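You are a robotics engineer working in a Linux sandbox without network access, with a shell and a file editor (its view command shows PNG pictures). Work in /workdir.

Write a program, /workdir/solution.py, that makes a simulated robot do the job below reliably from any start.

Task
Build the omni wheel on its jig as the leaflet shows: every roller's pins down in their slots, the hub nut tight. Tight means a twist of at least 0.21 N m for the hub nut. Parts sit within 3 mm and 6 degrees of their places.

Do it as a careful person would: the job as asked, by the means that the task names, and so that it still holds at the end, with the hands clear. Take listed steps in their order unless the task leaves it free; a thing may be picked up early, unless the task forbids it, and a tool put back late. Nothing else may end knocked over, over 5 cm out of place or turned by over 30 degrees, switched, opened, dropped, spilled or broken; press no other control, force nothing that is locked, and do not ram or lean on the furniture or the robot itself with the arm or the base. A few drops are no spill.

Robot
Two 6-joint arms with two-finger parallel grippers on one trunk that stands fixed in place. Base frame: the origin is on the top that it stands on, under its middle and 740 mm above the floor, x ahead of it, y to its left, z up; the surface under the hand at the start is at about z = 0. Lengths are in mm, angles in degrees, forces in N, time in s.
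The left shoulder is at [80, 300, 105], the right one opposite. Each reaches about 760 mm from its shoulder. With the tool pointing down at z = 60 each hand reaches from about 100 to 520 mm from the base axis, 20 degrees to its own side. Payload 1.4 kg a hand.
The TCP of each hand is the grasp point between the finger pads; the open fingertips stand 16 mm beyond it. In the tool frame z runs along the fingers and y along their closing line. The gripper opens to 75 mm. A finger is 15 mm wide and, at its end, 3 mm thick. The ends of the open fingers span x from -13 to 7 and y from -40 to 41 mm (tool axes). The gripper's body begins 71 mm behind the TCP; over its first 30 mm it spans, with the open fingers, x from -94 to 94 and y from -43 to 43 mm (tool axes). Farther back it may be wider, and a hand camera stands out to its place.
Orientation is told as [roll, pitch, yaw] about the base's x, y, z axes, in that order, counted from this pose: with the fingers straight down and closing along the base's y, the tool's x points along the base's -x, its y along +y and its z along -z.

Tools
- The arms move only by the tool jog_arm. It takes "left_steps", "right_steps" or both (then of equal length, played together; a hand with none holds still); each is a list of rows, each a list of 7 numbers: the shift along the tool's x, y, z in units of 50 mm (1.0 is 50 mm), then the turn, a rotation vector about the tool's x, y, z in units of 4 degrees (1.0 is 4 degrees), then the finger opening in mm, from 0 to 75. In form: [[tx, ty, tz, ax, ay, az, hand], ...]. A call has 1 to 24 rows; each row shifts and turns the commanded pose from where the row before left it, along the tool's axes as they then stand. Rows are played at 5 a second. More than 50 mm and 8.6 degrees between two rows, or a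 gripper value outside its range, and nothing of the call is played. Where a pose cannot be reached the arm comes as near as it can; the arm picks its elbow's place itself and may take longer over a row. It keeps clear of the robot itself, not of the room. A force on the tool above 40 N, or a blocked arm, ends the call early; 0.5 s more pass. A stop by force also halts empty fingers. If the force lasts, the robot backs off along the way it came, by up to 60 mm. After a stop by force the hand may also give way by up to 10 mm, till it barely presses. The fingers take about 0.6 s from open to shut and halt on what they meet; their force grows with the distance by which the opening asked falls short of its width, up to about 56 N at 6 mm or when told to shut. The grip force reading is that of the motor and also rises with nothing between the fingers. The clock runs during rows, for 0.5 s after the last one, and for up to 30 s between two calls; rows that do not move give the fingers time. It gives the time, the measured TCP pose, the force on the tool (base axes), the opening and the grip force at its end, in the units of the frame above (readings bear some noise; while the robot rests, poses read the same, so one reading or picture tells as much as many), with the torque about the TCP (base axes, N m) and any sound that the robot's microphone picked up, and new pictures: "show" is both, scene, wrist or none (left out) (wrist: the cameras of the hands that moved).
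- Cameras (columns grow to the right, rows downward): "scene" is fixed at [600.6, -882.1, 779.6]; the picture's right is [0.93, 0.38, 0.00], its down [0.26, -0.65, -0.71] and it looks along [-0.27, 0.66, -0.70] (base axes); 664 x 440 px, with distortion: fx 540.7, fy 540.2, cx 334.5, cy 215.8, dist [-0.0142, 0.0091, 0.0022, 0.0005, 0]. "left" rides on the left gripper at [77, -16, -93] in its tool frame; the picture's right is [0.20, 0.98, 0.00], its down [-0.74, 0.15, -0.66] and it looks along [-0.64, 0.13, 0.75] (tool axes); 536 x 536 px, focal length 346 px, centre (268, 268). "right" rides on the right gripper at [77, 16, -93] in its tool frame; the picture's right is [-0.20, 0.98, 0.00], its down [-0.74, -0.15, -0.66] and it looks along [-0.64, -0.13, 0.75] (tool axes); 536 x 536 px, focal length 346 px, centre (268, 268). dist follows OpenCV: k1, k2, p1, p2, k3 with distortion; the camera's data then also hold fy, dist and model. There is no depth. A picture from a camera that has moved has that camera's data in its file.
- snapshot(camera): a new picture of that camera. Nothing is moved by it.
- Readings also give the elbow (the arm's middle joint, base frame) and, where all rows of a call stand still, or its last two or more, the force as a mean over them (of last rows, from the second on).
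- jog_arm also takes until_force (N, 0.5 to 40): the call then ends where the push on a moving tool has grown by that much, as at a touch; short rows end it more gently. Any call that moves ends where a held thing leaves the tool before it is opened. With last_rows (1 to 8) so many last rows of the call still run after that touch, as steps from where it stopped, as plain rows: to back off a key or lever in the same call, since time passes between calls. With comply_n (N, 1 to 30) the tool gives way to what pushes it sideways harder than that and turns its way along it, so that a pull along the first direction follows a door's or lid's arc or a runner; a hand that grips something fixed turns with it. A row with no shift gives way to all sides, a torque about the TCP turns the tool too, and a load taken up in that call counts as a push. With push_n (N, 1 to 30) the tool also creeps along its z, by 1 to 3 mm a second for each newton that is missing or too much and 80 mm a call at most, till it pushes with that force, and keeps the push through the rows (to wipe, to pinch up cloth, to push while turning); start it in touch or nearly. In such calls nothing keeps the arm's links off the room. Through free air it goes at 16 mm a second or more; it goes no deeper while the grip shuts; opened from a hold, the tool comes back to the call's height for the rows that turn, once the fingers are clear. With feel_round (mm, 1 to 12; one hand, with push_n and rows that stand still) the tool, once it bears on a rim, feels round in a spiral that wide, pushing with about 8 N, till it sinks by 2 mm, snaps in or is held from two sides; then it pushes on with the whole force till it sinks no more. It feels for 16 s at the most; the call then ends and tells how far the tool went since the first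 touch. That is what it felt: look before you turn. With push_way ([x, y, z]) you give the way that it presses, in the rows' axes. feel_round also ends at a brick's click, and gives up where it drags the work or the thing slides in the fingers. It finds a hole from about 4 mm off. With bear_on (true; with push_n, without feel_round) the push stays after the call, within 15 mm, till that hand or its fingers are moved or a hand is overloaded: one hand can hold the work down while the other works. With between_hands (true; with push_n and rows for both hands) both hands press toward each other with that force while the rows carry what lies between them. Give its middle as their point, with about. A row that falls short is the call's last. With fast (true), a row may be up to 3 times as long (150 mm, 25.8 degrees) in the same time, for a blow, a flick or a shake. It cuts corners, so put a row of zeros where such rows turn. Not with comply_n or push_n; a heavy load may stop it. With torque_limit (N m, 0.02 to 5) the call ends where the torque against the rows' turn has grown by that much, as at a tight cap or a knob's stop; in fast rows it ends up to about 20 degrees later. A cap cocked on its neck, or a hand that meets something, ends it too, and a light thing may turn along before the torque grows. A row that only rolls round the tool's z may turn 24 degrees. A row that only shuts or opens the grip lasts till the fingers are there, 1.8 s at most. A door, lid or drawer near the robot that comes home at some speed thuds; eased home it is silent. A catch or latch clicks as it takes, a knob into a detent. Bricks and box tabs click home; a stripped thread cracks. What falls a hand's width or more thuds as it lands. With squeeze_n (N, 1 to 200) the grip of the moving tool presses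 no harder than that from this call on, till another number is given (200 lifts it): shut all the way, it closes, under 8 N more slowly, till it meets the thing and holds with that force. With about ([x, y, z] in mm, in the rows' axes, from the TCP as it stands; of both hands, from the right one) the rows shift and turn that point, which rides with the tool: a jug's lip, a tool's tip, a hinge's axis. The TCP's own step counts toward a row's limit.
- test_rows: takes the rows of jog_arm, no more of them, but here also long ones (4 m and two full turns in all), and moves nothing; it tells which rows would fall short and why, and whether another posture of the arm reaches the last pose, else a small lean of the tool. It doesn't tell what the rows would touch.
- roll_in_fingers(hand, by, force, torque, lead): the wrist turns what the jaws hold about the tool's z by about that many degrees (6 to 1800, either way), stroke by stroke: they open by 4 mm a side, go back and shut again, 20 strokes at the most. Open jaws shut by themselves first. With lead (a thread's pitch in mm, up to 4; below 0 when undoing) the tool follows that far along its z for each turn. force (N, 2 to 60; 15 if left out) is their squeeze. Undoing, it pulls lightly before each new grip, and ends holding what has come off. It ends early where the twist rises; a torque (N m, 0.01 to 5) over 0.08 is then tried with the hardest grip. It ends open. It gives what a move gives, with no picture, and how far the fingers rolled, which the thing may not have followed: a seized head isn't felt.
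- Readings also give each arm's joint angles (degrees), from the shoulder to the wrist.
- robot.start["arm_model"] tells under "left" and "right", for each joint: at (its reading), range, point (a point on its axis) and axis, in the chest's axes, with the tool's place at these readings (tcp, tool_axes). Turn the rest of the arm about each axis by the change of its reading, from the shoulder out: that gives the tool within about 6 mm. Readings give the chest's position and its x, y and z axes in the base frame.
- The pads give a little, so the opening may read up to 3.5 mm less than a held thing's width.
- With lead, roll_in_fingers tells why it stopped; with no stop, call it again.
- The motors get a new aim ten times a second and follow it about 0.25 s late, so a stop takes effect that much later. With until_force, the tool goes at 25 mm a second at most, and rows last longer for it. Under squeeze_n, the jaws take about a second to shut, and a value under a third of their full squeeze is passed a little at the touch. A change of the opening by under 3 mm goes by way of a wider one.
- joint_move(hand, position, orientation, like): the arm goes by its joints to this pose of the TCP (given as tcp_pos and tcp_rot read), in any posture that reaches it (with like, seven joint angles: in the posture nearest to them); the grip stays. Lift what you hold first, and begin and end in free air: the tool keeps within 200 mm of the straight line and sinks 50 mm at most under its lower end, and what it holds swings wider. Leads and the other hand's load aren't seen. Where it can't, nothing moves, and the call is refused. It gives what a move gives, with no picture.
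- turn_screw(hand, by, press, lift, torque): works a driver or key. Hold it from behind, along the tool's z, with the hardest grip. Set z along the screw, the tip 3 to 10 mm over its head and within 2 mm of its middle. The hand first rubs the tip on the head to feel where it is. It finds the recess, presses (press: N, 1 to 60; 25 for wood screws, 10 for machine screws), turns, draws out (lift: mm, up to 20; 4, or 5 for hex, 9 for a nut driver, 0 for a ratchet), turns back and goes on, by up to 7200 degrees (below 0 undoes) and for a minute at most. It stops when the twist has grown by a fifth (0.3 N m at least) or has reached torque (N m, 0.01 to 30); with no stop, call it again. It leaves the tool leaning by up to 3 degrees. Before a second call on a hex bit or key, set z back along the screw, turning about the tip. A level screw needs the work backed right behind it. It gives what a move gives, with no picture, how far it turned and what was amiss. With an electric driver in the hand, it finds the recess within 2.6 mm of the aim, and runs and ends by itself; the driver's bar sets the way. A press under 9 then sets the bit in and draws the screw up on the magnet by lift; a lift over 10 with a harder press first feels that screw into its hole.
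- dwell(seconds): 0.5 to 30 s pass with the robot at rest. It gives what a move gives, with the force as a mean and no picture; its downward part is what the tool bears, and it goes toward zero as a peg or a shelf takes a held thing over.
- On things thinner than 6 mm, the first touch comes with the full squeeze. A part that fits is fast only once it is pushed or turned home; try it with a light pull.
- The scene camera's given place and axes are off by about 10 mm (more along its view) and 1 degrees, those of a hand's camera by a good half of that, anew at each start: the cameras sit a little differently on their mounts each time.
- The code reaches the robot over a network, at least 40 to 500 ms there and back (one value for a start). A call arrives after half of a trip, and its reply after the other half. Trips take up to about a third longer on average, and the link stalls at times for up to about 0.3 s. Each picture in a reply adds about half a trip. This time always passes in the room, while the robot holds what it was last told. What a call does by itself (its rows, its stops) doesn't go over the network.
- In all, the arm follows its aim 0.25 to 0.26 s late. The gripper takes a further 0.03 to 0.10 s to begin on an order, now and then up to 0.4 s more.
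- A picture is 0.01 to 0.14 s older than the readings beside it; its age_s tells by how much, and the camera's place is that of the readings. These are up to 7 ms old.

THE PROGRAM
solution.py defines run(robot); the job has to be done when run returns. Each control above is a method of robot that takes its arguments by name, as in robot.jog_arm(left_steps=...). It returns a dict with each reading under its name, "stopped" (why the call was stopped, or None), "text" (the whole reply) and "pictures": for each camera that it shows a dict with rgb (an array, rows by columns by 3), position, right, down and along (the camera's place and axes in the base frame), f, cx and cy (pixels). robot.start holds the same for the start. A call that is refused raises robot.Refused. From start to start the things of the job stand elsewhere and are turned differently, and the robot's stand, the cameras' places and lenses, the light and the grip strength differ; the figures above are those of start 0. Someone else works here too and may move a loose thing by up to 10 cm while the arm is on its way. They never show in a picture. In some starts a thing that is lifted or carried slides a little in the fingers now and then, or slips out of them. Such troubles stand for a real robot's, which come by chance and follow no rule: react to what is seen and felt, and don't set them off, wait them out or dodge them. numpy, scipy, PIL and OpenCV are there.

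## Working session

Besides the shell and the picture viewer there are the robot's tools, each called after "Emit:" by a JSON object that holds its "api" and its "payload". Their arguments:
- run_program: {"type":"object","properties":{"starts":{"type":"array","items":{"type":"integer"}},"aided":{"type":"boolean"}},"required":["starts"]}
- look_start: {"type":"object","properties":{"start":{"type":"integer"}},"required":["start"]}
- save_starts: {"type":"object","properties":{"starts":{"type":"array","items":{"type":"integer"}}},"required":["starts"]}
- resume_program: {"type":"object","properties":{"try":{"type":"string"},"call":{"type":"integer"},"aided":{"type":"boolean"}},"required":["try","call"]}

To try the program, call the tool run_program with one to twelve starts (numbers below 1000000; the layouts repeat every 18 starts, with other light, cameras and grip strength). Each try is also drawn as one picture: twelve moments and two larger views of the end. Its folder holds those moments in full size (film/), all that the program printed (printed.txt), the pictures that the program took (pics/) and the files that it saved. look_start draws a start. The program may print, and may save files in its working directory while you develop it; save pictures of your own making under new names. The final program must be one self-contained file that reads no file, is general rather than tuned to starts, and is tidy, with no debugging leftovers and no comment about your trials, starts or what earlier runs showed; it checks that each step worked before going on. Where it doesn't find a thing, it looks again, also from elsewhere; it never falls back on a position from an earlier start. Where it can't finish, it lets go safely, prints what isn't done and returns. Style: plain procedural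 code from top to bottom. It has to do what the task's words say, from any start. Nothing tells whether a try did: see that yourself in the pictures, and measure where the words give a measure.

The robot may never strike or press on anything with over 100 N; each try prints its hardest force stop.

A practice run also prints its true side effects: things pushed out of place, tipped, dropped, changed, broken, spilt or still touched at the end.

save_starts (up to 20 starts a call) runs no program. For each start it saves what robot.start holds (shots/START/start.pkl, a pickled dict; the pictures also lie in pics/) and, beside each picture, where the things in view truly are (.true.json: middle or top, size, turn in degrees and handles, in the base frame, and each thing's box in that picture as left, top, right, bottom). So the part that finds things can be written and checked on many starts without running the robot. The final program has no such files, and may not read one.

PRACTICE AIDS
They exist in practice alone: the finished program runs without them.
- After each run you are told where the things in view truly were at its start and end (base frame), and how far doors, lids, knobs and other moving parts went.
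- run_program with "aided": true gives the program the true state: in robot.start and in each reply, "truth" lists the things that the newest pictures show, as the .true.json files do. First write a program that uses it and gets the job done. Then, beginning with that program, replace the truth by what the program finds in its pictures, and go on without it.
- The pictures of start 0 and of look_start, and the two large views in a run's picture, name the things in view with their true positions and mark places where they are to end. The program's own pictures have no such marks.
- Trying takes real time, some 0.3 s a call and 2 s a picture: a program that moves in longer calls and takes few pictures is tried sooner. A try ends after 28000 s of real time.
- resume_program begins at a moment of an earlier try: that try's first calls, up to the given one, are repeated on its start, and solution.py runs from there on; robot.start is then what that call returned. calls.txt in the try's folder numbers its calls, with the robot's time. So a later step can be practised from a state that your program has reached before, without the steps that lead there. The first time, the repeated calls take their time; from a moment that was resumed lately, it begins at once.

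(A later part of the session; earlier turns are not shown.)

```bash
cd /workdir; cat src/c_see.py
```

```text
# ---------------------------------------------------------------- pictures

def colour_gain(picture):
    """Gains that give the bench top its usual blue in this camera's pictures."""
    rgb = picture['rgb'].astype(np.float32)
    blue = (rgb[..., 2] - rgb[..., 0]) / (rgb.sum(2) + 30)
    return np.float32([78, 100, 125]) / np.median(rgb[blue > 0.6 * np.percentile(blue, 92)], 0)


def camera_pose(picture):
    pose = shift(*picture['position'])
    pose[:3, :3] = Rotation.from_matrix(np.c_[picture['right'], picture['down'], picture['along']]).as_matrix()
    return pose


def make_view(picture, gain, pose, hand=None):
    """A picture with its camera and with maps of the colours that matter, each from 0 to 1."""
    rgb = cv2.GaussianBlur(picture['rgb'].astype(np.float32) * gain, (0, 0), 0.6)
    red, green, blue = cv2.split(rgb)
    total = red + green + blue + 15
    bench = np.clip(((blue - red) / total - 0.04) / 0.06, 0, 1)
    orange = np.clip(((red - green) / total - 0.12) / 0.1, 0, 1) * (red - green > 1.25 * (green - blue))
    brass = np.clip(((green - blue) / total - 0.08) / 0.08, 0, 1) * (red - green < 1.25 * (green - blue)) * (red > green)
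    shade = total / np.median(total[bench > 0.9]) if (bench > 0.9).mean() > 0.05 else total / 330
    return {'pose': pose, 'hand': hand, 'size': np.array(red.shape[::-1]),
            'focal': np.array([picture['f'], picture.get('fy', picture['f'])]),
            'middle': np.array([picture['cx'], picture['cy']]) - 0.5, 'dist': picture.get('dist', np.zeros(5)),
            'tones': 255 * (rgb / 255) ** 0.7, 'warmth': red - blue, 'bench': bench, 'orange': orange, 'brass': brass,
            'dark': np.clip((0.75 - shade) / 0.2, 0, 1) * (1 - brass),
            'light': np.clip((shade - 0.8) / 0.3, 0, 1) * (1 - bench) * (1 - orange),
            'hidden': np.zeros(red.shape, np.uint8)}


def project(view, points):
    """Pixels of points in the base frame; far outside for those that the camera does not face."""
    local = (points - view['pose'][:3, 3]) @ view['pose'][:3, :3]
    x, y = np.moveaxis(local[..., :2] / np.maximum(local[..., 2:], 1), -1, 0)
    k1, k2, p1, p2, k3 = view['dist']
    r2 = np.minimum(x * x + y * y, 1.5)
    radial = 1 + r2 * (k1 + r2 * (k2 + r2 * k3))
    bent = np.stack([x * radial + 2 * p1 * x * y + p2 * (r2 + 2 * x * x),
                     y * radial + 2 * p2 * x * y + p1 * (r2 + 2 * y * y)], -1)
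    return np.where(local[..., 2:] > 5, np.clip(bent * view['focal'] + view['middle'], -3000, 3000), -3000)


def ray_to(view, pixel, z):
    """The point at this height that a pixel shows."""
    (fx, fy), (cx, cy) = view['focal'], view['middle']
    flat = cv2.undistortPoints(np.array([[pixel]], float), np.array([[fx, 0, cx], [0, fy, cy], [0, 0, 1]]),
                               np.array(view['dist'], float))[0, 0]
    ray, eye = view['pose'][:3, :3] @ [*flat, 1], view['pose'][:3, 3]
    return eye + ray * (z - eye[2]) / min(ray[2], -1e-3)


def sample(image, pixels, outside=0.0):
    pixels = np.atleast_3d(pixels) if pixels.ndim == 3 else pixels[None]
    return cv2.remap(image, np.float32(pixels), None, cv2.INTER_LINEAR, borderValue=outside)


def in_sight(view, points, border=4):
    """Which points lie in the picture and not behind the robot."""
    pixels = project(view, points)
    inside = ((pixels > border) & (pixels < view['size'] - 1 - border)).all(-1)
    if len(points):
        in_front = carry(inverse(view['tool']), points)[:, 0] > 8.5 if view['hand'] else False
        inside &= in_front | (sample(view['hidden'], pixels)[0] == 0)
    return inside


def behind(eye, points, solids):
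    """Which points are inside one of these solids, or hidden from the eye by one."""
    reach = np.linalg.norm(eye - points, axis=1, keepdims=True)
    rays = points[:, None] + unit(eye - points)[:, None] * np.minimum(np.arange(0, 500, 12.0), reach - 30)[..., None]
    return distances(rays, np.zeros(rays.shape[1]), solids)[:, 1:].min(1) < 4


def scene_view(picture):
    """The view of the fixed camera with the robot masked."""
    view = make_view(picture, WORLD['gain'], WORLD['scene_fix'] @ camera_pose(picture))
    balls = [(shift(13, 0, 98) @ turn(1, -18.9) @ [0, 0, z, 1], 22) for z in range(0, 500, 20)]
    balls += [((8, 0, 25), 50), ((10, 0, 70), 35), ((-115, 0, 630), 75)]
    for hand in HANDS:
        balls += list(zip(*arm_spheres(hand, posture_now(hand)))) + [((*BASE[hand], z), 50) for z in (30, 90, 150)]
        balls += [(point, 8) for point in carry(tool_now(hand), finger_points(ARM[hand]['opening']))]
    for centre, radius in balls:
        centre = np.array(centre[:3], float)
        size = max(radius + 4, 14) * view['focal'][0] / max((centre - view['pose'][:3, 3]) @ view['pose'][:3, 2], 100)
        cv2.circle(view['hidden'], tuple(np.int32(project(view, centre[None])[0]).tolist()), int(size + 1), 1, -1)
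    return view


# ---------------------------------------------------------------- fitting outlines

def edge_offsets(image, pixels, normals, span):
    """How far along each normal the nearest strong edge lies, and where there is one.

    In a picture of one channel only edges count at which it falls along the normal.
    """
    steps = np.arange(-span - 1, span + 1.01, 0.5)
    tangents = normals[:, ::-1] * [-1, 1]
    profile = sum(cv2.remap(image, np.float32((pixels + k * tangents)[:, None] + normals[:, None] * steps[:, None]),
                            None, cv2.INTER_CUBIC, borderMode=cv2.BORDER_REPLICATE) for k in (-1, 0, 1)) / 3
    change = profile[:, :-2] - profile[:, 2:]
    slope = np.linalg.norm(change, axis=2) if image.ndim == 3 else np.maximum(change, 0)
    peak = (slope[:, 1:-1] >= slope[:, 2:]) & (slope[:, 1:-1] > slope[:, :-2])
    best = np.argmax(peak * np.sqrt(slope[:, 1:-1]) * np.exp(-(steps[2:-2] / span) ** 2), 1)
    rows = np.arange(len(pixels))
    a, b, c = (slope[rows, best + k] for k in range(3))
    return steps[2:-2][best] + 0.25 * (a - c) / np.minimum(a - 2 * b + c, -1e-6), peak[rows, best] & (b > 5)


def drawn(view, pose, outline):
    """The outline's points that can be seen: in its own frame, as pixels, and their normals in the picture."""
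    points, tangents = outline(pose)
    seen = in_sight(view, carry(pose, points))
    points, tangents = points[seen], tangents[seen]
    pixels = project(view, carry(pose, points))
    onward = project(view, carry(pose, points + 0.2 * tangents)) - pixels
    return points, pixels, unit(onward[:, ::-1] * [1, -1])


def fit(view, image, outline, guess, sigma, spans, start=None):
    """Moves a pose till its outline lies on the picture's edges.

    sigma tells how far it may stray from the guess (mm, degrees). Returns the pose and the
    share of the outline that found its edge.
    """
    pose, share = guess if start is None else start, 0.0
    for span in spans:
        points, pixels, normals = drawn(view, pose, outline)
        if len(points) < 12:
            return pose, 0.0
        offsets, found = edge_offsets(image, pixels, normals, span)
        targets, scale = pixels + normals * offsets[:, None], max(0.35, span / 5)
        for _ in range(4):
            trials = np.array([pose] + [pose @ from_step(0.05 * e) for e in np.eye(6)])
            misses = ((project(view, carry(trials, points)) - targets) * normals).sum(-1)
            miss, jacobian = misses[0], (misses[1:] - misses[0]) / 0.05
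            weight = found / (scale ** 2 + miss ** 2) * min(1, 60 / len(points))
            pull = to_step(inverse(guess) @ pose) / np.square(sigma)
            pose = pose @ from_step(-np.linalg.solve((jacobian * weight) @ jacobian.T + np.diag(1 / np.square(sigma)),
                                                     (jacobian * weight) @ miss + pull))
        share = np.mean(found & (np.abs(miss) < 0.9))
    return pose, share


def slide(view, outline, pose, reach, yaws=(0,)):
    """Shifts a pose across the picture, by up to so many pixels, to where most edges run its way."""
    dx, dy = (cv2.Sobel(view['tones'], -1, *order) / 8 for order in ((1, 0), (0, 1)))
    maps = np.array([cv2.GaussianBlur(np.minimum(np.linalg.norm(dx * np.cos(a) + dy * np.sin(a), axis=2), 10), (0, 0), 1.5)
                     for a in np.arange(6, dtype=np.float32) * np.pi / 6])
    maps = np.pad(maps - maps.mean(0), ((0, 0), (reach, reach), (reach, reach)))
    eye, best = view['pose'][:3, 3], (-np.inf, pose)
    for yaw, farther in zip(*grid(yaws, (-0.03, 0, 0.03) if reach > 12 else (0,))):
        trial = shift(*farther * (pose[:3, 3] - eye)) @ pose @ turn(2, yaw)
        points, pixels, normals = drawn(view, trial, outline)
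        if len(points) < 12:
            continue
        kinds = np.round(np.arctan2(normals[:, 1], normals[:, 0]) / np.pi * 6).astype(int) % 6
        marks = list(zip(kinds, np.round(pixels).astype(int)))[::len(points) // 250 + 1]
        score = sum(maps[k, y:y + 2 * reach + 1, x:x + 2 * reach + 1] for k, (x, y) in marks) / len(marks)
        if score.max() > best[0]:
            offset = np.array(np.unravel_index(score.argmax(), score.shape))[::-1] - reach
            depth = (carry(trial, points).mean(0) - eye) @ view['pose'][:3, 2]
            best = score.max(), shift(*view['pose'][:3, :2] @ (offset * depth / view['focal'])) @ trial
    return best[1]


def shape_edges(kind):
    """Points and tangents along the fixed edges of a shape, and a bitmap of each of its prisms."""
    if kind not in WORLD['edges']:
        lines, bitmaps = [], []
        for corners, z0, z1, shown in SHAPES[kind]:
            after = np.roll(corners, -1, 0)
            sharp = np.maximum(np.hypot(*corners.T), np.hypot(*after.T)) > (20 if 'u' in shown or len(corners) > 48 else 0)
            for letters, z in (('b', z0), ('th', z1)):
                if set(letters) & set(shown):
                    lines += list(zip(at_height(corners[sharp], z), at_height(after[sharp], z)))
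            if 'u' in shown:
                bend = (unit(after - corners) * unit(corners - np.roll(corners, 1, 0))).sum(1) < 0.8
                lines += list(zip(at_height(corners[bend & sharp], z0), at_height(corners[bend & sharp], z1)))
            bitmap = cv2.fillPoly(np.zeros((640, 640), np.uint8), [np.int32(corners * 5 + 320.5)], 1)
            bitmaps.append((cv2.erode(bitmap, np.ones((3, 3), np.uint8)), z0, z1))
        points = [np.linspace(a, b, int(np.linalg.norm(b - a) / 1.8) + 3)[1:-1] for a, b in lines]
        tangents = [np.tile(unit(b - a), (len(p), 1)) for (a, b), p in zip(lines, points)]
        WORLD['edges'][kind] = np.vstack(points), np.vstack(tangents), bitmaps
    return WORLD['edges'][kind]


def unhidden(kind, points, eye):
    """Which points the eye sees past the shape; all in the shape's frame."""
    seen, rays = np.ones(len(points), bool), eye - points
    for bitmap, z0, z1 in shape_edges(kind)[2]:
        if z1 > z0:
            part = (np.linspace(z0 + 0.15, z1 - 0.15, int(min(z1 - z0, 12)) + 3)[:, None] - points[:, 2]) / rays[:, 2]
            cell = np.clip((points[:, :2] + part[..., None] * rays[:, :2]) * 5 + 320.5, 0, 639).astype(int)
            seen &= ~((part > 0.001) & (bitmap[cell[..., 1], cell[..., 0]] > 0)).any(0)
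    return seen


def shape_outline(view, kind, screens=()):
    """Gives for a pose the edges of a plate or the nut that neither it, rollers nor the screens hide."""
    covered = cv2.dilate(view['orange'], np.ones((7, 7), np.uint8))

    def outline(pose):
        eye = (inverse(pose) @ view['pose'])[:3, 3]
        points, tangents, _ = shape_edges(kind)
        for corners, z0, z1, shown in SHAPES[kind]:
            if 's' in shown:
                radius = corners[0, 0]
                angle, side, z = np.arctan2(eye[1], eye[0]), *grid((-1, 1), np.arange(z0 + 1.5, z1 - 1, 1.5))
                angle = angle + side * np.arccos(min(radius / np.hypot(*eye[:2]), 1))
                points = np.vstack([points, np.c_[radius * np.cos(angle), radius * np.sin(angle), z]])
                tangents = np.vstack([tangents, np.tile([0, 0, 1], (len(z), 1))])
        seen = unhidden(kind, points, eye)
        if kind != 'nut':
            seen &= sample(covered, project(view, carry(pose, points)))[0] < 0.5
        for other, place in screens:
            seen &= unhidden(other, carry(inverse(place) @ pose, points), (inverse(place) @ view['pose'])[:3, 3])
        return points[seen], tangents[seen]
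    return outline


def roller_outline(view, bare=False):
    """Gives for a pose the outline of a roller's barrel; of a bare one also the underside of its near end."""
    def outline(pose):
        eye = (inverse(pose) @ view['pose'])[:3, 3]
        x = np.linspace(1.5 - BARREL_HALF, BARREL_HALF - 1.5, 22)
        slope = -2 * (BARREL - BARREL_END) * x / BARREL_HALF ** 2
        radius, facing = BARREL + slope * x / 2, np.arctan2(eye[2], eye[1])
        width = np.arccos(np.clip((radius + slope * (eye[0] - x)) / np.hypot(*eye[1:]), -1, 1))
        curves = [np.c_[x, radius * np.cos(facing + s * width), radius * np.sin(facing + s * width)] for s in (-1, 1)]
        for end, side in [(-1, 0), (1, 0)] + [(np.sign(eye[0]), np.pi)] * bool(bare and abs(eye[0]) > 2 * BARREL_HALF):
            arc = facing + side + np.linspace(-1.1, 1.1, 14)
            curves.append(np.c_[np.full(14, end * BARREL_HALF), BARREL_END * np.cos(arc), BARREL_END * np.sin(arc)])
        points, tangents = np.vstack(curves), np.vstack([np.gradient(c, axis=0) for c in curves])
        outward = np.sign((np.cross(tangents, eye - points) * points).sum(1))
        return points, -unit(tangents) * outward[:, None]
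    return outline


# ---------------------------------------------------------------- the hand cameras

FINGER_EDGES = np.array([[[7.1, 2.7, 16], [7.2, 7.5, -11.7]], [[7.2, 7.5, -11.7], [7.4, 26.3, -57.3]],
                         [[-5.6, -0.3, 13.9], [-51.2, 2.3, -37.4]]])


def find_eye(view, tool, opening):
    """Where the hand's camera really sits in the tool's frame, from the fingers in its picture."""
    ends = np.vstack([(FINGER_EDGES + [0, opening / 2, 0]) * [1, side, 1] for side in (-1, 1)])
    eye = inverse(tool) @ view['pose']
    points = carry(inverse(eye), np.vstack([np.linspace(a, b, 26)[3:-3] for a, b in ends]))
    tangents = np.repeat(unit(ends[:, 1] - ends[:, 0]), 20, 0) @ eye[:3, :3]
    dx, dy = (cv2.Sobel(view['tones'], -1, *order) / 8 for order in ((1, 0), (0, 1)))
    strength = cv2.GaussianBlur(np.minimum(np.sqrt((dx ** 2 + dy ** 2).sum(2)), 14), (0, 0), 2)
    steps = np.arange(-15, 15.1, 1.25)
    trials = view['pose'] @ shift(*grid(steps, steps, steps))
    score = sample(strength, project(view, carry(trials, points))).mean(1)
    fits = [fit(view, view['tones'], lambda _: (points, tangents), view['pose'], [6, 6, 6, 0.4, 0.4, 0.4],
                (6, 4, 2, 2), trials[k]) for k in np.argsort(-score)[:16:4]]
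    pose, share = max(fits, key=lambda f: f[1])
    return eye @ inverse(pose) @ view['pose'], share


def hand_view(picture, hand):
    """The view of a hand's camera, placed by the arm's posture, with its gripper masked."""
    arm, tool = ARM[hand], tool_now(hand)
    view = make_view(picture, arm['gain'], tool @ arm['eye'], hand)
    view['tool'] = tool
    tip = [[7.3, -0.5, 17], [7.3, 3, 17], [-6, -0.5, 15], [-6, 3, 15]]
    knee = [[7.3, -0.5, -12], [7.3, 7.8, -12], [-29, -0.5, -12], [-29, 7.8, -12]]
    root = [[7.3, -0.5, -62], [7.3, 29, -62], [-72, 2, -62], [-72, 29, -62]]
    hulls = [(np.array(part) + [0, arm['opening'] / 2, 0]) * [1, side, 1] for part in (tip + knee, knee + root) for side in (-1, 1)]
    hulls.append(np.stack(grid((-96, 12), (-60, 60), (-63, -90)), 1))
    for hull in hulls:
        cv2.fillConvexPoly(view['hidden'], cv2.convexHull(np.int32(project(view, carry(tool, hull)))), 1)
    view['hidden'] = cv2.dilate(view['hidden'], np.ones((5, 5), np.uint8))
    return view


# ---------------------------------------------------------------- searching the bench

def match(view, centre, reach, step, marks, yaws):
    """Best places for a pattern of marks (map, height, points, weight) near a centre: (score, pose)."""
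    pad = int(max(np.hypot(*mark[2].T).max() for mark in marks) / step) + 2
    count = int(reach / step)
    x, y = np.meshgrid(*(c + np.arange(-count - pad, count + pad + 1) * step for c in centre[:2]))
    score = np.zeros((len(yaws), 2 * count + 1, 2 * count + 1), np.float32)
    for name, z, points, weight in marks:
        signed = (2 * view[name] - 1) * (view['hidden'] == 0)
        top = sample(np.float32(signed), project(view, np.dstack([x, y, np.full(x.shape, z)])))
        for k, yaw in enumerate(yaws):
            cells = np.round(points @ turn(2, yaw)[:2, :2].T / step).astype(int) + pad
            kernel = np.zeros((2 * pad + 1, 2 * pad + 1), np.float32)
            np.add.at(kernel, (cells[:, 1], cells[:, 0]), weight / len(points))
            score[k] += cv2.matchTemplate(top, kernel, cv2.TM_CCORR)
    best, found = score.max(0) / sum(abs(mark[3]) for mark in marks), []
    for _ in range(5):
        row, column = np.unravel_index(best.argmax(), best.shape)
        place = shift(x[row + pad, column + pad], y[row + pad, column + pad], 0)
        found.append((best.max(), place @ turn(2, yaws[score[:, row, column].argmax()])))
        cv2.circle(best, (int(column), int(row)), int(50 / step), -1, -1)
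    return found


def star_points():
    """Points on a plate's spokes, and points between them."""
    points = np.stack(grid(np.arange(-66, 67, 2), np.arange(-66, 67, 2)), 1)
    depth = np.array([cv2.pointPolygonTest(np.float32(star(False)), (x, y), True) for x, y in points])
    return points[depth > 1], points[(depth < -4) & (np.hypot(*points.T) < 62)]


def plate_marks(kind):
    spokes, between = star_points()
    if kind == 'hub':
        return [('dark', 52, spokes, 1), ('dark', 50, between, -0.7), ('bench', 8, ring(45, 40), -0.7),
                ('bench', 0, ring(88, 40), 0.3)]
    if kind == 'cover':
        return [('dark', 6, spokes, 1), ('bench', 4, between, 1)]
    return [('light', 20, spokes, 1), ('light', 8, spokes @ turn(2, 36)[:2, :2], 0.5), ('bench', 10, ring(76, 40), 1)]


def find_on_top(view, kind, centre, z, reach):
    """Likely poses of the hub or a plate that lies at this height, over other parts."""
    colour, top = ('light', z + 20) if kind == 'middle' else ('dark', z + (52 if kind == 'hub' else 6))
    spokes, between = star_points()
    found = match(view, centre, reach, 2.0, [(colour, top, spokes, 1), (colour, top, between, -0.6)], np.arange(0, 72, 4))
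    return [shift(0, 0, z) @ pose for score, pose in found[:2] if score > 0.25]


def on_bench(view, poses, z):
    """Which of these places are in reach and in plain sight, in front of the wall and the leaflet."""
    points = at_height(np.array([pose[:2, 3] for pose in poses]), z)
    near = np.min([np.linalg.norm(points[:, :2] - BASE[hand], axis=1) for hand in HANDS], 0) < 860
    return near & in_sight(view, points) & ~behind(view['pose'][:3, 3], points, room_solids())


def find_plates(view, kind, centre, reach):
    """Likely places of the hub or a plate, the best first."""
    step = 2.0 if view['hand'] else 3.0
    found = match(view, centre, reach, step, plate_marks(kind), np.arange(0, 72, 6))
    free = on_bench(view, [pose for _, pose in found], 50 if kind == 'hub' else 12)
    return [(score, pose) for (score, pose), ok in zip(found, free) if ok and score > (0.35 if view['hand'] else 0.55)]


def patches(view, kind, z):
    """Places at this height of the patches that have the colour and about the size of a roller or the nut."""
    colour, area, most = (view['orange'], 700, 6) if kind == 'roller' else (view['brass'], 800, 2)
    mask = np.uint8(colour * view.get('unexplained', 1) > 0.5)
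    mask = cv2.morphologyEx(mask, cv2.MORPH_CLOSE, np.ones((3, 3) if view['hand'] else (1, 1), np.uint8))
    _, _, stats, centres = cv2.connectedComponentsWithStats(mask, connectivity=4)
    found = []
    for pixels, centre in zip(stats[1:, cv2.CC_STAT_AREA], centres[1:]):
        point = ray_to(view, centre, z)
        depth = (point - view['pose'][:3, 3]) @ view['pose'][:3, 2]
        if pixels > 10 and 0.22 < pixels * (depth / view['focal'][0]) ** 2 / area < most:
            found.append(shift(*point))
    return found


def find_blobs(view, kind):
    """Places on the bench where a roller or the nut may lie."""
    z = IN_HOLDER if kind == 'roller' else 10
    found = [place for place in patches(view, kind, z)
             if sample(view['bench'], project(view, at_height(ring(55, 24) + place[:2, 3], 0)), 0.5).mean() > 0.15]
    return [place for place, ok in zip(found, on_bench(view, found, z)) if ok] if found else []


def find_leaflet(view):
    """Score and pose of the leaflet: the middle of its front edge, y pointing to the wall."""
    blur = (2 * int(view['focal'][0] / 110) + 1,) * 2
    view['print'] = np.clip(cv2.blur(view['orange'], blur) * 5, 0, 1)
    view['ink'] = np.clip(cv2.blur(1 - np.maximum(view['light'], view['bench']), blur) * 2, 0, 1)
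    view['paper'] = cv2.dilate(view['light'], np.ones((3, 3), np.uint8))
    row, gutters = np.linspace(-195, 195, 27), [-198, -100, 0, 198]
    marks = [('bench', -25, row, 2), ('paper', 8, row, 1), ('paper', 115, row, 1), ('paper', 250, row[13:], 0.5),
             ('paper', 60, gutters, 0.7), ('paper', 175, gutters, 0.7), ('ink', 165, [-148, -50], 0.7),
             ('ink', 58, [-148, 48, 146], 1), ('print', 58, [48, 125, 170], 1.5), ('print', 170, [-50, 146], 1),
             ('print', 170, [-148, 48], -0.5), ('paper', 150, [-232, 232], -0.7), ('paper', 295, row, -0.5)]
    marks = [(name, max(z, 0), np.c_[x, np.full(len(x), 0.51 * z if z > 0 else z)], weight) for name, z, x, weight in marks]
    _, rough = match(view, (350, 0), 650, 9.0, marks, np.arange(0, 360, 4))[0]
    return match(view, rough[:2, 3], 40, 3.0, marks, heading(rough) + np.arange(-8, 9))[0]
```

```bash
cd /workdir; cat src/e_look.py
```

```text
# ---------------------------------------------------------------- looking

def look(robot, hand):
    return hand_view(robot.snapshot(camera=hand)['pictures'][hand], hand)


def look_at(robot, hand, point, distance=210, roll=None):
    """Brings a hand's camera over a point and gives its view, or None."""
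    park(robot, OTHER[hand])
    eye = ARM[hand]['eye']
    ray = eye[:3, :3] @ unit(np.array([0, -0.42, 1]))
    spin, tilt, far = grid(np.arange(-108, 109, 18), np.arange(-24, 65, 8), distance * np.array([1, 1.25, 1.6]))
    turns = turn(2, azimuth(hand, point)) @ turn(1, -tilt) @ DOWN @ turn(2, spin)
    postures = posture_for(hand, shift(*point) @ turns @ shift(*-(eye[:3, 3] + ray * far[:, None]).T))
    cost = np.degrees(np.arccos(-(turns[:, :3, :3] @ ray)[:, 2])) + 40 * (far / distance - 1)
    cost += 0.1 * np.abs(postures - posture_now(hand)).max(1) if roll is None else 0.6 * np.abs(spin - roll)
    order = [k for k in np.argsort(cost) if slack(hand, postures[k]) > 4][:150]
    if order:
        body, fingers = gaps(hand, postures[order], 75, obstacles(hand))
        free = (np.minimum(body, fingers).min(1) > 22) & (fingers[:, 0] > (45 if WORLD['wheel'] is not None else 59))
        for k in np.array(order)[free][:6]:
            if not behind((tool_at(hand, postures[k]) @ eye)[:3, 3], np.array([point], float), room_solids())[0]:
                if travel(robot, hand, postures[k]):
                    return look(robot, hand)
    return None


def nearer_hands(point):
    return sorted(HANDS, key=lambda hand: abs(np.linalg.norm(np.subtract(point[:2], BASE[hand])) - 300))


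def fit_shape(view, kind, guess, screens=()):
    """Pose of the hub, a plate or the nut near a guess, or None."""
    outline, best = shape_outline(view, kind, screens), (0.6, None)
    sigma = [10, 10, 10, 3, 3, 0.1 if kind == 'nut' else 6]
    for reach, yaws, spans in ((12, (0,), (4, 2, 2)), (36, (-4, 0, 4), (6, 4, 2, 2)), (60, (-8, -3, 3, 8), (8, 6, 4, 2, 2))):
        start = slide(view, outline, guess, reach, (0,) if kind == 'nut' else yaws)
        pose, share = fit(view, view['tones'], outline, guess, sigma, spans, start)
        count = len(drawn(view, pose, outline)[0])
        if share > best[0] and count > (40 if kind == 'nut' else 120):
            best = share, pose
        if best[0] > 0.8:
            break
    sketch(view, pose if best[1] is None else best[1], outline, f'{kind} {share:.2f} {count} r{reach} ' + ('NONE' if best[1] is None else f'{best[0]:.2f}'))  #DBG
    return best[1]


def fit_roller(view, guess, sigma, spans, bare=False):
    """Pose of a roller near a guess, and how well it fits. It is first drawn in by its colour, over these spans."""
    outline = roller_outline(view, bare)
    rough, _ = fit(view, view['warmth'], outline, guess, sigma, spans)
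    pose, share = fit(view, view['tones'], outline, guess, sigma, (3, 2, 2), rough)
    orange = sample(view['orange'], project(view, carry(pose, np.outer(np.arange(-8, 9, 2), [1, 0, 0])))).mean()
    return pose, share * min(len(drawn(view, pose, outline)[0]) / 40, 1) * min(2 * orange, 1)


def see_wheel(view, screens=()):
    """Measures the wheel in a view. Gives its pose, or None."""
    place = PLACES[WORLD['stage']]
    pose = fit_shape(view, WORLD['stage'], WORLD['wheel'] @ place, screens)
    if pose is None:
        return None
    WORLD['last seen'], WORLD['seen by'] = pose @ inverse(place), view['hand']
    WORLD['wheel'] = level(WORLD['last seen'] @ shift(0, 0, JIG_TOP), 0)
    return WORLD['last seen']


def on_wheel(pose):
    return WORLD['wheel'] is not None and apart(pose, WORLD['wheel']) < RIM + 8


def fit_lying_roller(view, places):
    """Pose of a roller that lies, turned any way, at one of these places; or None."""
    fits = [fit_roller(view, place @ turn(2, yaw), [8, 8, 6, 0.1, 15 if on_wheel(place) else 0.3, 30], (12, 8, 5, 3))
            for place in places for yaw in range(0, 180, 36)]
    pose, share = max(fits, key=lambda f: f[1])
    sketch(view, pose, roller_outline(view), f'r{share:.2f}')  #DBG
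    return pose if share > 0.7 else None


def scan(view, kinds):
    """Renews the list of loose things of these kinds from a view; the fixed camera's are only hints."""
    eye, sure = view['pose'][:3, 3], view['hand'] is not None
    centre, reach = (ray_to(view, (268, 130), 0), 220) if sure else ((380, 0), 620)
    for kind in kinds:
        found = []
        if kind in ('middle', 'cover'):
            places = [pose for _, pose in find_plates(view, kind, centre, reach) if not on_wheel(pose)][:2]
            places = [fit_shape(view, kind, pose) if sure else pose for pose in places]
            found = [pose for pose in places if pose is not None][:1]
        for place in find_blobs(view, kind) if kind in ('roller', 'nut') else []:
            part_of_wheel = WORLD['seated'] and behind(eye, place[None, :3, 3], [post(WORLD['wheel'], RIM + 4, 38, 90)])[0]
            if part_of_wheel or (sure and np.linalg.norm(place[:3, 3] - eye) > 420):
                continue
            if sure and kind == 'nut':
                place = fit_shape(view, kind, level(place, 0))
            elif sure:
                place = fit_lying_roller(view, [place])
            if place is not None and -14 < place[2, 3] < 32:
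                found.append(place if sure else level(place, IN_HOLDER * (kind == 'roller')))
        merge(view, kind, found)


def in_row(roller, pose):
    """Whether a place is in the same holder as a roller."""
    return (np.abs((inverse(roller) @ pose)[:2, 3]) < [8, 200]).all()


def merge(view, kind, found):
    """Puts what a view showed of one kind in place of what was known of it there."""
    sure, kept = view['hand'] is not None, []
    for thing in WORLD['loose']:
        if thing['kind'] == kind and not (thing['sure'] and on_wheel(thing['pose'])):
            near = [pose for pose in found if apart(pose, thing['pose']) < (22 if kind == 'roller' else 35)]
            if near and thing['sure'] and not sure:
                found = [pose for pose in found if pose is not near[0]]
            else:
                points = at_height(ring(20, 6) + thing['pose'][:2, 3], 14)
                close = not sure or np.linalg.norm(points[0] - view['pose'][:3, 3]) < 330
                if near or (found and sure and kind != 'roller') or (close and in_sight(view, points).all()):
                    continue
        kept.append(thing)
    WORLD['loose'] = kept + [{'kind': kind, 'pose': pose, 'sure': sure, 'failed': 0} for pose in found]
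    if sure and kind == 'roller':
        for pose in found:
            others = [cradle for cradle in WORLD['cradles'] if apart(cradle, pose) > 38]
            if len(others) < len(WORLD['cradles']) or any(40 < apart(pose, other) < 52 and in_row(pose, other) for other in found):
                WORLD['cradles'] = others + [level(pose, 0)]


def survey(robot, kinds, elsewhere=False):
    """Parks the arms and looks over the bench with the fixed camera."""
    for hand in HANDS:
        park(robot, hand, elsewhere=elsewhere)
    view = WORLD['scene'] = scene_view(robot.snapshot(camera='scene')['pictures']['scene'])
    scan(view, kinds)
    return view


def sweep_spots(view):
    """Points that cover the bench, first those that the fixed camera cannot see and those near the middle."""
    x, y = grid(np.arange(-540, 541, 180), np.arange(-520, 0, 160))
    spots = carry(WORLD['leaflet'], np.c_[x, y + 0, np.full(len(x), 15)])
    spots = np.vstack([spots, carry(WORLD['leaflet'], np.array([[x, 50, 15] for x in (-500, -320, 320, 500)], float))])
    hidden = np.array([1 - in_sight(view, at_height(ring(55, 12) + spot[:2], 30)).mean() for spot in spots])
    cost = np.linalg.norm(spots - carry(WORLD['leaflet'], np.array([[0, -200, 15.0]])), axis=1) - 250 * hidden
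    reach = np.min([np.linalg.norm(spots[:, :2] - BASE[hand], axis=1) for hand in HANDS], 0)
    return [spots[k] for k in np.argsort(cost) if 120 < reach[k] < 780]


def find_wheel(robot):
    """Finds the hub on its jig, first with the fixed camera, else with the hands' cameras."""
    scene = survey(robot, ())
    WORLD['leaflet'] = find_leaflet(scene)[1]
    hints = [pose for _, pose in find_plates(scene, 'hub', (380, 0), 620)]
    for spot in [pose[:3, 3] + [0, 0, 40] for pose in hints] + sweep_spots(scene):
        for hand in nearer_hands(spot):
            view = look_at(robot, hand, spot, 300)
            if view is not None:
                for _, place in find_plates(view, 'hub', spot, 220)[:2]:
                    pose = fit_shape(view, 'hub', place)
                    if pose is not None and abs(pose[2, 3]) < 25:
                        WORLD['wheel'] = level(pose, 0)
                        calibrate(robot, hand)
                        if hints and apart(hints[0], WORLD['wheel']) < 70:
                            rays = [[pose[:3, 3] + [0, 0, 45] - WORLD['camera']] for pose in (WORLD['wheel'], hints[0])]
                            fix = Rotation.align_vectors(*rays)[0].as_rotvec(degrees=True)
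                            WORLD['scene_fix'] = shift(*WORLD['camera']) @ from_step(np.r_[0, 0, 0, fix]) @ shift(*-WORLD['camera'])
                            scene['pose'] = WORLD['scene_fix'] @ scene['pose']
                            WORLD['leaflet'] = find_leaflet(scene)[1]
                        scan(scene, ('roller', 'middle', 'cover', 'nut'))
                        return
                break
    raise RuntimeError('the hub was not found')


def calibrate(robot, hand):
    """Learns how far the joints are from their readings, by looking at the wheel from several sides."""
    arm, sights = ARM[hand], []
    if arm['calibrated']:
        return
    first = np.copysign(90, posture_now(hand)[5])
    for roll, distance in ((first, 170), (first / 3, 210), (-first / 3, 160), (-first, 190)):
        view = look_at(robot, hand, WORLD['wheel'][:3, 3] + [0, 0, HUB_FACE], distance, roll)
        wheel = view and see_wheel(view)
        if wheel is not None:
            sights.append((arm['motors'], arm['eye'] @ inverse(view['pose']) @ wheel @ shift(0, 0, HUB_FACE)))

    def misses(x):
        face = WORLD['wheel'] @ shift(x[6], x[7], HUB_FACE) @ turn(2, x[8])
        errors = [to_step(inverse(face) @ tool_at(hand, motors + x[:6]) @ seen) / [1, 1, 1, 0.4, 0.4, 0.4] for motors, seen in sights]
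        return np.concatenate(errors + [x[:6] / [0.1, 1.5, 1.5, 2, 2, 2], x[6:] / 30])

    x = least_squares(misses, np.zeros(9)).x
    log('calib', hand, x, np.array(misses(x)[:-9]).reshape(-1, 6))  #DBG
    arm['offset'], arm['calibrated'] = x[:6], True
    WORLD['wheel'] = WORLD['wheel'] @ shift(x[6], x[7], 0) @ turn(2, x[8])


def prepare(robot, hand):
    """Makes sure that this hand is calibrated and that the wheel's place is as its own camera sees it."""
    calibrate(robot, hand)
    if WORLD['seen by'] != hand:
        view = look_at(robot, hand, WORLD['wheel'][:3, 3] + [0, 0, HUB_FACE], 190)
        if view is not None:
            see_wheel(view)
    park(robot, OTHER[hand])


def views_of_wheel(robot):
    """Views of the wheel from above, one after the other, from several sides."""
    point = WORLD['wheel'][:3, 3] + [0, 0, HUB_FACE + 10]
    hand = WORLD['seen by'] or nearer_hands(point)[0]
    for distance, roll in ((190, None), (230, 0), (290, 60), (290, -60)):
        view = look_at(robot, hand, point, distance, roll)
        if view is not None:
            yield view


def follow_wheel(view):
    """Measures the wheel in a view, also if it has been shifted. Tells whether it could."""
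    stage, before = WORLD['stage'], WORLD['wheel']
    if see_wheel(view) is not None:
        return True
    for pose in find_on_top(view, stage, before[:3, 3], PLACES[stage][2, 3], 130):
        turns = pose @ inverse(PLACES[stage]) @ turn(2, np.arange(0, 360, 72))
        WORLD['wheel'] = min(turns, key=lambda wheel: abs(heading(inverse(before) @ wheel)))
        if see_wheel(view) is not None:
            return True
    WORLD['wheel'] = before
    return False


def roller_is_seated(view, slot):
    """Whether the view shows a roller with both its pins down in these slots."""
    place = WORLD['last seen'] @ slot
    pose, share = fit_roller(view, place, [0.6, 0.6, 5, 0.1, 6, 1.5], (8, 5, 3))
    miss = to_step(inverse(place) @ pose)
    sketch(view, pose, roller_outline(view), f's{share:.2f}')  #DBG
    log('SEATED', miss, share)  #DBG
    return share > 0.6 and miss[2] + 0.35 * abs(miss[4]) < 3 and abs(miss[1]) < 2


def find_strays(view, kind):
    """Poses of the rollers or the nut that lie on the wheel or under it without being in a place."""
    view['unexplained'] = np.ones_like(view['orange'])
    barrel = np.vstack([at_height(ring(BARREL + 1.5, 12), x) for x in (-BARREL_HALF - 1.5, BARREL_HALF + 1.5)])[:, ::-1]
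    for layer, k in WORLD['seated'] if kind == 'roller' else []:
        pixels = project(view, carry(WORLD['last seen'] @ seat(layer, k), barrel))
        cv2.fillConvexPoly(view['unexplained'], cv2.convexHull(np.int32(pixels)), 0)
    face, found = {'hub': HUB_FACE, 'middle': HUB_FACE + MIDDLE_FACE, 'cover': HUB_FACE + MIDDLE_FACE + 8}[WORLD['stage']], []
    for patch in patches(view, kind, face):
        pixel = project(view, patch[None, :3, 3])[0]
        places = [place for place in (shift(*ray_to(view, pixel, z)) for z in (face + 11, face - 3, 19, face + 27)) if on_wheel(place)]
        if places and kind == 'roller':
            found.append(fit_lying_roller(view, places))
        elif places:
            found.append(next((pose for pose in (fit_shape(view, kind, place @ shift(0, 0, -10)) for place in places) if pose is not None), None))
    return [pose for pose in found if pose is not None and on_wheel(pose)]


def list_strays(kind, poses):
    """Puts these in place of the loose things of a kind that were known to be on the wheel."""
    WORLD['loose'] = [t for t in WORLD['loose'] if t['kind'] != kind or not (t['sure'] and on_wheel(t['pose']))]
    WORLD['loose'] += [{'kind': kind, 'pose': pose, 'sure': True, 'failed': 0} for pose in poses]
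    log('STRAYS', kind, [to_step(inverse(WORLD['wheel']) @ pose) for pose in poses])  #DBG


def check_rollers(robot):
    """Looks which slots of the open layer hold a roller, and whether one lies about on the wheel."""
    layer, seated, seen = int(WORLD['stage'] == 'middle'), set(), 0
    expected = {place for place in WORLD['seated'] if place[0] == layer}
    for view in views_of_wheel(robot):
        if follow_wheel(view):
            seated |= {(layer, k) for k in range(5) if roller_is_seated(view, seat(layer, k))}
            WORLD['seated'] = [place for place in WORLD['seated'] if place[0] != layer] + sorted(seated)
            list_strays('roller', find_strays(view, 'roller'))
            seen += 1
            if expected <= seated or seen == 2:
                return
    if not seen:
        raise RuntimeError('the wheel cannot be seen')


def part_on_wheel(view, kind):
    """Pose of a plate or the nut that lies on the wheel, or None."""
    place = WORLD['last seen'] @ PLACES[kind]
    if kind == 'nut':
        see_wheel(view)
        pose = fit_shape(view, kind, WORLD['last seen'] @ PLACES[kind] @ shift(0, 0, THREAD_START))
        return pose if pose is not None else next(iter(find_strays(view, kind)), None)
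    for guess in [place] + find_on_top(view, kind, place[:3, 3], place[2, 3] + 7, 50):
        pose = fit_shape(view, kind, guess)
        if pose is not None and pose[2, 3] > place[2, 3] - 6:
            return pose
    return None


def is_in_place(kind, pose):
    """Whether a plate is down on its place, or the nut on the shaft."""
    if pose is None:
        return False
    miss = inverse(WORLD['last seen'] @ PLACES[kind]) @ pose
    log('IN PLACE', kind, to_step(miss))  #DBG
    if kind == 'nut':
        return apart(miss, np.eye(4)) < 4 and miss[2, 3] < THREAD_START + 5 and lean(miss) < 8
    return apart(miss, np.eye(4)) < 8 and miss[2, 3] < 2.2 and lean(miss) < 2 and abs((heading(miss) + 36) % 72 - 36) < 6


def check_part(robot, hand, kind):
    """Whether a plate or the nut is in its place. If it lies on the wheel otherwise, it is listed as loose."""
    pose = part_on_wheel(look(robot, hand), kind)
    for _, view in zip(range(0 if is_in_place(kind, pose) else 2), views_of_wheel(robot)):
        again = part_on_wheel(view, kind)
        pose = pose if again is None else again
        if again is not None:
            break
    list_strays(kind, [] if pose is None or is_in_place(kind, pose) else [pose])
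    return is_in_place(kind, pose)


def find_loose(robot, kind):
    """The loose things of a kind, each seen from close by. Searches if none is known."""
    def known():
        return [thing for thing in WORLD['loose'] if thing['kind'] == kind]

    def inspect(spot):
        for hand in nearer_hands(spot):
            view = look_at(robot, hand, spot, 230)
            if view is not None:
                return scan(view, (kind,))

    spots = None
    for attempt in range(40):
        while any(not thing['sure'] for thing in known()):
            hints = [thing for thing in known() if not thing['sure']]
            group = [thing['pose'][:3, 3] for thing in hints if apart(thing['pose'], hints[0]['pose']) < 200]
            inspect(np.mean(group, 0) if len(group) > 2 and not hints[0]['failed'] else group[0])
            hints[0]['failed'] += 1
            WORLD['loose'] = [thing for thing in WORLD['loose'] if thing['sure'] or thing['failed'] < 2]
        if known():
            return known()
        if attempt in (0, 2):
            spots = sweep_spots(survey(robot, (kind,), elsewhere=attempt == 2))
        elif attempt == 1 and kind in ('roller', 'nut'):
            for view in views_of_wheel(robot):
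                if follow_wheel(view):
                    list_strays(kind, find_strays(view, kind))
                if known():
                    break
        elif spots:
            inspect(spots.pop(0))
    raise RuntimeError(f'no loose {kind} was found')
```

```bash
cd /workdir; cat src/f_plan.py; cat src/z_dbg.py
```

```text
# ---------------------------------------------------------------- choosing grips

WIDTH = {'roller': 2 * BARREL, 'middle': 26.0, 'cover': 34.8, 'nut': 2 * NUT_RADIUS}
SQUEEZE = {'roller': 30, 'middle': 35, 'cover': 30, 'nut': 25}
STROKE_OPENING, PINCH_OPENING = 42, 50
AWKWARD = 14              # a cost above which a thing had better be set down on the way and taken anew


def holds(kind):
    """Ways to hold a thing: its poses in the tool's frame, and a cost for each."""
    if kind == 'roller':
        slant, shallow = grid(np.arange(-10, 46, 5), (0, 1))
        return shift(-1, 0, 10 + 3 * shallow) @ DOWN @ turn(1, slant), np.abs(slant) / 5 + 8 * shallow
    slant, spin = grid(np.arange(0, 56, 5), np.arange(0, 72, 12) if kind != 'nut' else [0])
    floor = {'middle': MIDDLE_FACE + 1, 'cover': 10.3, 'nut': 3.5}[kind]
    x = 1 + slant / 15
    height = floor + (7 - x) * np.sin(np.radians(slant)) + 5 * np.cos(np.radians(slant))
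    return shift(x, 0, 11) @ DOWN @ turn(1, slant) @ shift(0, 0, -height) @ turn(2, spin), slant / 5


def spins(kind):
    """The turns that leave a thing as it is, and a cost for each."""
    if kind == 'roller':
        yaw, roll = grid((0, 180), np.arange(-36, 37, 4))
        return turn(2, yaw) @ turn(0, roll), np.abs(roll) / 6
    yaw = np.arange(0, 360, 12.0 if kind == 'nut' else 72.0)
    return turn(2, yaw), np.zeros(len(yaw))


def grip_costs(hand, kind, place, held, rise, opening, but=None):
    """For each hold and each turn of a thing at a place: the tool's pose and how awkward it is.

    The hand has to get there, to rise from there and to draw back along its fingers.
    """
    turns, turn_cost = spins(kind)
    tools = place @ turns[None] @ inverse(held)[:, None]
    stations = posture_for(hand, np.array([tools, shift(0, 0, rise) @ tools, tools @ shift(0, 0, -28)]))
    room = slack(hand, stations).min(0)
    ok = room > 2.5
    cost = np.full(room.shape, np.inf)
    if ok.any():
        body, fingers = (gap.min(1) for gap in gaps(hand, stations[0][ok], opening, standing_solids(but)))
        cost[ok] = (2.5 * np.maximum(4 - fingers, 0) ** 2 + 0.1 * np.maximum(16 - body, 0) ** 2 + 0.3 * np.maximum(7 - room[ok], 0) ** 2
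                    + np.abs(stations[0][ok, 4]) / 15 + np.where((fingers < 0.3) | (body < 3), np.inf, 0))
    return tools, cost + turn_cost


def take_costs(hand, thing, but=None):
    kind = thing['kind']
    held, hold_cost = holds(kind)
    tools, cost = grip_costs(hand, kind, resting(thing), held, put_rise(kind, thing['pose']), WIDTH[kind] + 8, but or thing)
    return tools, cost + hold_cost[:, None]


def in_holder(pose):
    return any(apart(cradle, pose) < 10 for cradle in WORLD['cradles'])


def resting(thing):
    """A loose thing's pose with the errors of tilt and height taken out, if it lies flat."""
    pose = thing['pose']
    if thing['kind'] != 'roller':
        return level(pose, 0) if lean(pose) < 7 and abs(pose[2, 3]) < 12 else pose
    if not on_wheel(pose):
        return level(pose, IN_HOLDER if in_holder(pose) else BARREL)
    return upright(pose, np.array([0, 0, 1.0]))


def upright(pose, up):
    """A roller's pose turned about its axis so that its z is as near this direction as can be."""
    out = pose.copy()
    out[:3, 1] = unit(np.cross(up, pose[:3, 0]))
    out[:3, 2] = np.cross(pose[:3, 0], out[:3, 1])
    return out


def put_rise(kind, place):
    """How far straight above a place a thing is free to be carried."""
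    return SHAFT_TOP + 6 - place[2, 3] if kind != 'roller' and on_wheel(place) else 22


def put_costs(hand, kind, place, held, but=None):
    """As grip_costs, for laying a thing down. A plate held at a slant would hide the wheel from the camera."""
    tools, cost = grip_costs(hand, kind, place, held, put_rise(kind, place), WIDTH[kind] + 6, but)
    blind = kind in ('middle', 'cover') and on_wheel(place)
    return tools, cost + blind * np.clip(2.5 * (167 - lean(held)), 0, 35)[:, None]


def transfer_costs(things, places, but=None):
    """How awkward it is to bring each thing to each place, with each hand and hold."""
    kind = things[0]['kind']
    held = holds(kind)[0]
    costs = np.full((len(things), len(places), len(HANDS), len(held)), np.inf)
    for side, hand in enumerate(HANDS):
        takes = np.array([take_costs(hand, thing, but)[1].min(1) + 8 * thing['failed'] for thing in things])
        if np.isfinite(takes).any():
            puts = np.array([put_costs(hand, kind, place, held, but)[1].min(1) for place in places])
            costs[:, :, side] = takes[:, None] + puts + ARM[hand]['parked'] + 2 * (not ARM[hand]['calibrated'])
    return costs


def bare_spots(kind):
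    """Places where the fixed camera shows bare bench, with room to set down a thing of this kind."""
    view, radius = WORLD['scene'], RIM if kind in ('middle', 'cover') else 25
    points = at_height(np.stack(grid(np.arange(40, 561, 36), np.arange(-640, 641, 36)), 1), 0)
    reach = np.min([np.linalg.norm(points[:, :2] - BASE[hand], axis=1) for hand in HANDS], 0)
    room = distances(points[:, None] + [0, 0, 10], np.array([radius]), standing_solids())[:, 1:].min(1)
    spots = []
    for point in points[(reach > 170) & (reach < 470) & (room > 22)]:
        patch = at_height(np.vstack([ring(radius + 25, 16), ring(radius / 2, 6)]) + point[:2], 0)
        if (in_sight(view, patch) * sample(view['bench'], project(view, patch))[0]).min() > 0.4:
            spots.append(shift(*point))
    spots = sorted(spots, key=lambda spot: apart(spot, WORLD['wheel']))[:48]
    if kind == 'roller':
        return [spot @ shift(0, 0, BARREL) @ turn(2, yaw) for spot in spots[::2] for yaw in (0, 60, 120)]
    return spots


def hooks(hand, thing):
    """Poses of the tool that get hold of a thing too far to take, their headings, and a cost for each.

    A plate is pinched by the head of a spoke; behind anything else go the shut fingertips.
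    """
    kind, pose = thing['kind'], resting(thing)
    if kind in ('middle', 'cover'):
        yaw, skew, slant = grid(np.arange(0, 360, 72), (-14, -7, 0, 7, 14), np.arange(24, 56, 2))
        head = pose @ turn(2, yaw) @ shift(-55.5, 0, 13 if kind == 'middle' else 2) @ turn(2, skew)
        tools = head @ shift(3, 0, 0) @ turn(1, -slant) @ DOWN @ shift(-7, 0, -FINGERTIP)
        return tools, heading(pose) + yaw + skew, slant + np.abs(skew) / 3
    yaw, roll, slant, beyond = grid(np.arange(-30, 31, 10), (-85, 85), np.arange(39, 64, 3), np.arange(20, 33, 4))
    ahead = shift(*pose[:2, 3], 0) @ turn(2, azimuth(hand, pose[:3, 3]) + yaw)
    tools = ahead @ shift(beyond, 0, 8) @ turn(1, -slant) @ DOWN @ turn(2, roll) @ shift(4, 0, -FINGERTIP)
    return tools, azimuth(hand, pose[:3, 3]) + yaw, slant - 2 * beyond + np.abs(yaw) / 5


def plan_pull(thing, short):
    """The hand, the tool's pose and the shift that draw a far thing nearer, or None. The arm may fall so far short."""
    solids, plans, is_plate = standing_solids(thing), [], thing['kind'] in ('middle', 'cover')
    for hand in HANDS:
        tools, headings, cost = hooks(hand, thing)
        reached = shift(*-short * turn(2, headings)[:, :3, 0].T) @ tools
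        for aside, length in zip(*grid(np.array([0, -12, 12]) * (1 + is_plate), (100, 70))):
            pulls, afterwards = shift(*-length * turn(2, headings + aside)[:, :3, 0].T), {}
            stations = posture_for(hand, np.array([reached, pulls @ tools, shift(0, 0, 14 * (not is_plate)) @ reached]))
            for k in np.flatnonzero(slack(hand, stations).min(0) > 3):
                track = at_height(thing['pose'][:2, 3] + np.outer((0.5, 1), pulls[k, :2, 3]), 8)
                clear = distances(track[None], np.full(2, RIM if is_plate else 22), solids)[0, 1:].min()
                body, fingers = gaps(hand, stations[:2, k], PINCH_OPENING * is_plate, solids)
                room = min(body[:, 0].min(), body[:, 1:].min(), fingers[:, 1:].min(), clear)
                if room > 0:
                    if headings[k] not in afterwards:
                        afterwards[headings[k]] = min(take_costs(hand, dict(thing, pose=pulls[k] @ thing['pose']), thing)[1].min(), 40)
                    total = cost[k] + abs(aside) / 3 + afterwards[headings[k]] + 0.1 * max(18 - room, 0) ** 2
                    plans.append((total, hand, tools[k], pulls[k]))
    log('pulls', len(plans), min([p[0] for p in plans] + [999]))  #DBG
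    return min(plans, key=lambda plan: plan[0])[1:] if plans else None


def plan_strokes(nut):
    """The hand and the hold that turn the nut best, the yaw at which a stroke begins and how far it goes."""
    held, hold_cost = holds('nut')
    plans = []
    for hand in HANDS:
        costs = grip_costs(hand, 'nut', WORLD['wheel'] @ PLACES['nut'], held, THREAD_START + 4, STROKE_OPENING, nut)[1]
        for hold, extra, cost in zip(held, hold_cost, costs):
            easy, step = np.tile(cost[::-1] < 12, 2), 360 / len(cost)
            runs = [np.argmin(np.r_[easy[k:k + len(cost)], False]) for k in range(len(cost))]
            span = min(step * (max(runs) - 1), 192)
            first = 360 - step * (np.argmax(runs) + 1 + (max(runs) - 1 - span / step) // 2)
            plans.append((span - 8 * extra + 30 * (hand == WORLD['seen by']), hand, hold, first, span))
    return max(plans, key=lambda plan: plan[0])[1:]
import pickle as _pk, time as _tm, os as _os, copy as _cp  #DBG
MOVES = []; _LOG = []; _SK = {}; _ST = {'calls': 0, 'n': 0}  #DBG
np.set_printoptions(suppress=True, linewidth=200, precision=int(_os.environ.get("PR",1)), floatmode='fixed')  #DBG
def log(*a):  #DBG
    line = f"{WORLD.get('time', 0):6.1f} c{_ST['calls']} p{_ST['n']} " + ' '.join(f'{x:.2f}' if isinstance(x, (float, np.floating)) else str(x) for x in a)  #DBG
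    with open('log.txt', 'a') as f: f.write(line + '\n')  #DBG
def sketch(view, pose, outline, tag):  #DBG
    if 'n' not in view: view['n'] = _ST['n']  #DBG
    _SK.setdefault(view['n'], []).append((tag, drawn(view, pose, outline)[1].astype('f2'), pose))  #DBG
class _Watch:  #DBG
    def __init__(s, r): s.r = r; s.start = r.start; s.Refused = r.Refused  #DBG
    def __getattr__(s, name):  #DBG
        def call(**kw):  #DBG
            _ST['calls'] += 1; out = getattr(s.r, name)(**kw)  #DBG
            if name == 'snapshot':  #DBG
                _ST['truth'] = out.get('truth')  #DBG
                _ST['n'] += 1; pic = out['pictures'][kw['camera']]  #DBG
                cv2.imwrite(f"v{_ST['n']:03d}.png", pic['rgb'][..., ::-1])  #DBG
                _LOG.append((_ST['n'], kw['camera'], {k: v for k, v in pic.items() if k != 'rgb'}, _cp.deepcopy(ARM), _cp.deepcopy({k: v for k, v in WORLD.items() if k not in ('edges', 'scene')})))  #DBG
            return out  #DBG
        return call  #DBG
def true(name): return [(t['centre'], t['yaw']) for t in (_ST.get('truth') or []) if t['name'] == name] if isinstance(_ST.get('truth'), list) else str(_ST.get('truth'))[:300]  #DBG
def watch(robot): return _Watch(robot)  #DBG
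def checkpoint(robot, tag):  #DBG
    _ST['tag'] = tag; log('CHECKPOINT', tag, f'cpu {_tm.process_time():.0f}'); _pk.dump((ARM, dict(WORLD, edges={}), _ST), open(f"cp{_ST['calls']}.pkl", 'wb')); dump()  #DBG
def resumed(robot):  #DBG
    if not RESUME: return False  #DBG
    a, w, s = _pk.loads(RESUME); ARM.update(a); WORLD.update(w); _ST.update(s); WORLD['edges'] = {}; WORLD.setdefault('seen by', None); return True  #DBG
def dump(): _pk.dump((MOVES, _LOG, _SK), open('dbg.pkl', 'wb'))  #DBG
def _skip(f, done):  #DBG
    return lambda *a: None if done(*a) else f(*a)  #DBG
_run = run  #DBG
def run(robot):  #DBG
    global set_up, find_wheel, add_layer, add_part  #DBG
    robot = watch(robot)  #DBG
    if resumed(robot):  #DBG
        set_up = find_wheel = lambda r: None  #DBG
        add_layer = _skip(add_layer, lambda r, l, k: WORLD['stage'] in (k, 'cover'))  #DBG
        if _ST.get('tag') == 'tighten': add_part = lambda r, k: True  #DBG
    try:  #DBG
        _run(robot); checkpoint(robot, 'end')  #DBG
    finally: dump()  #DBG
```

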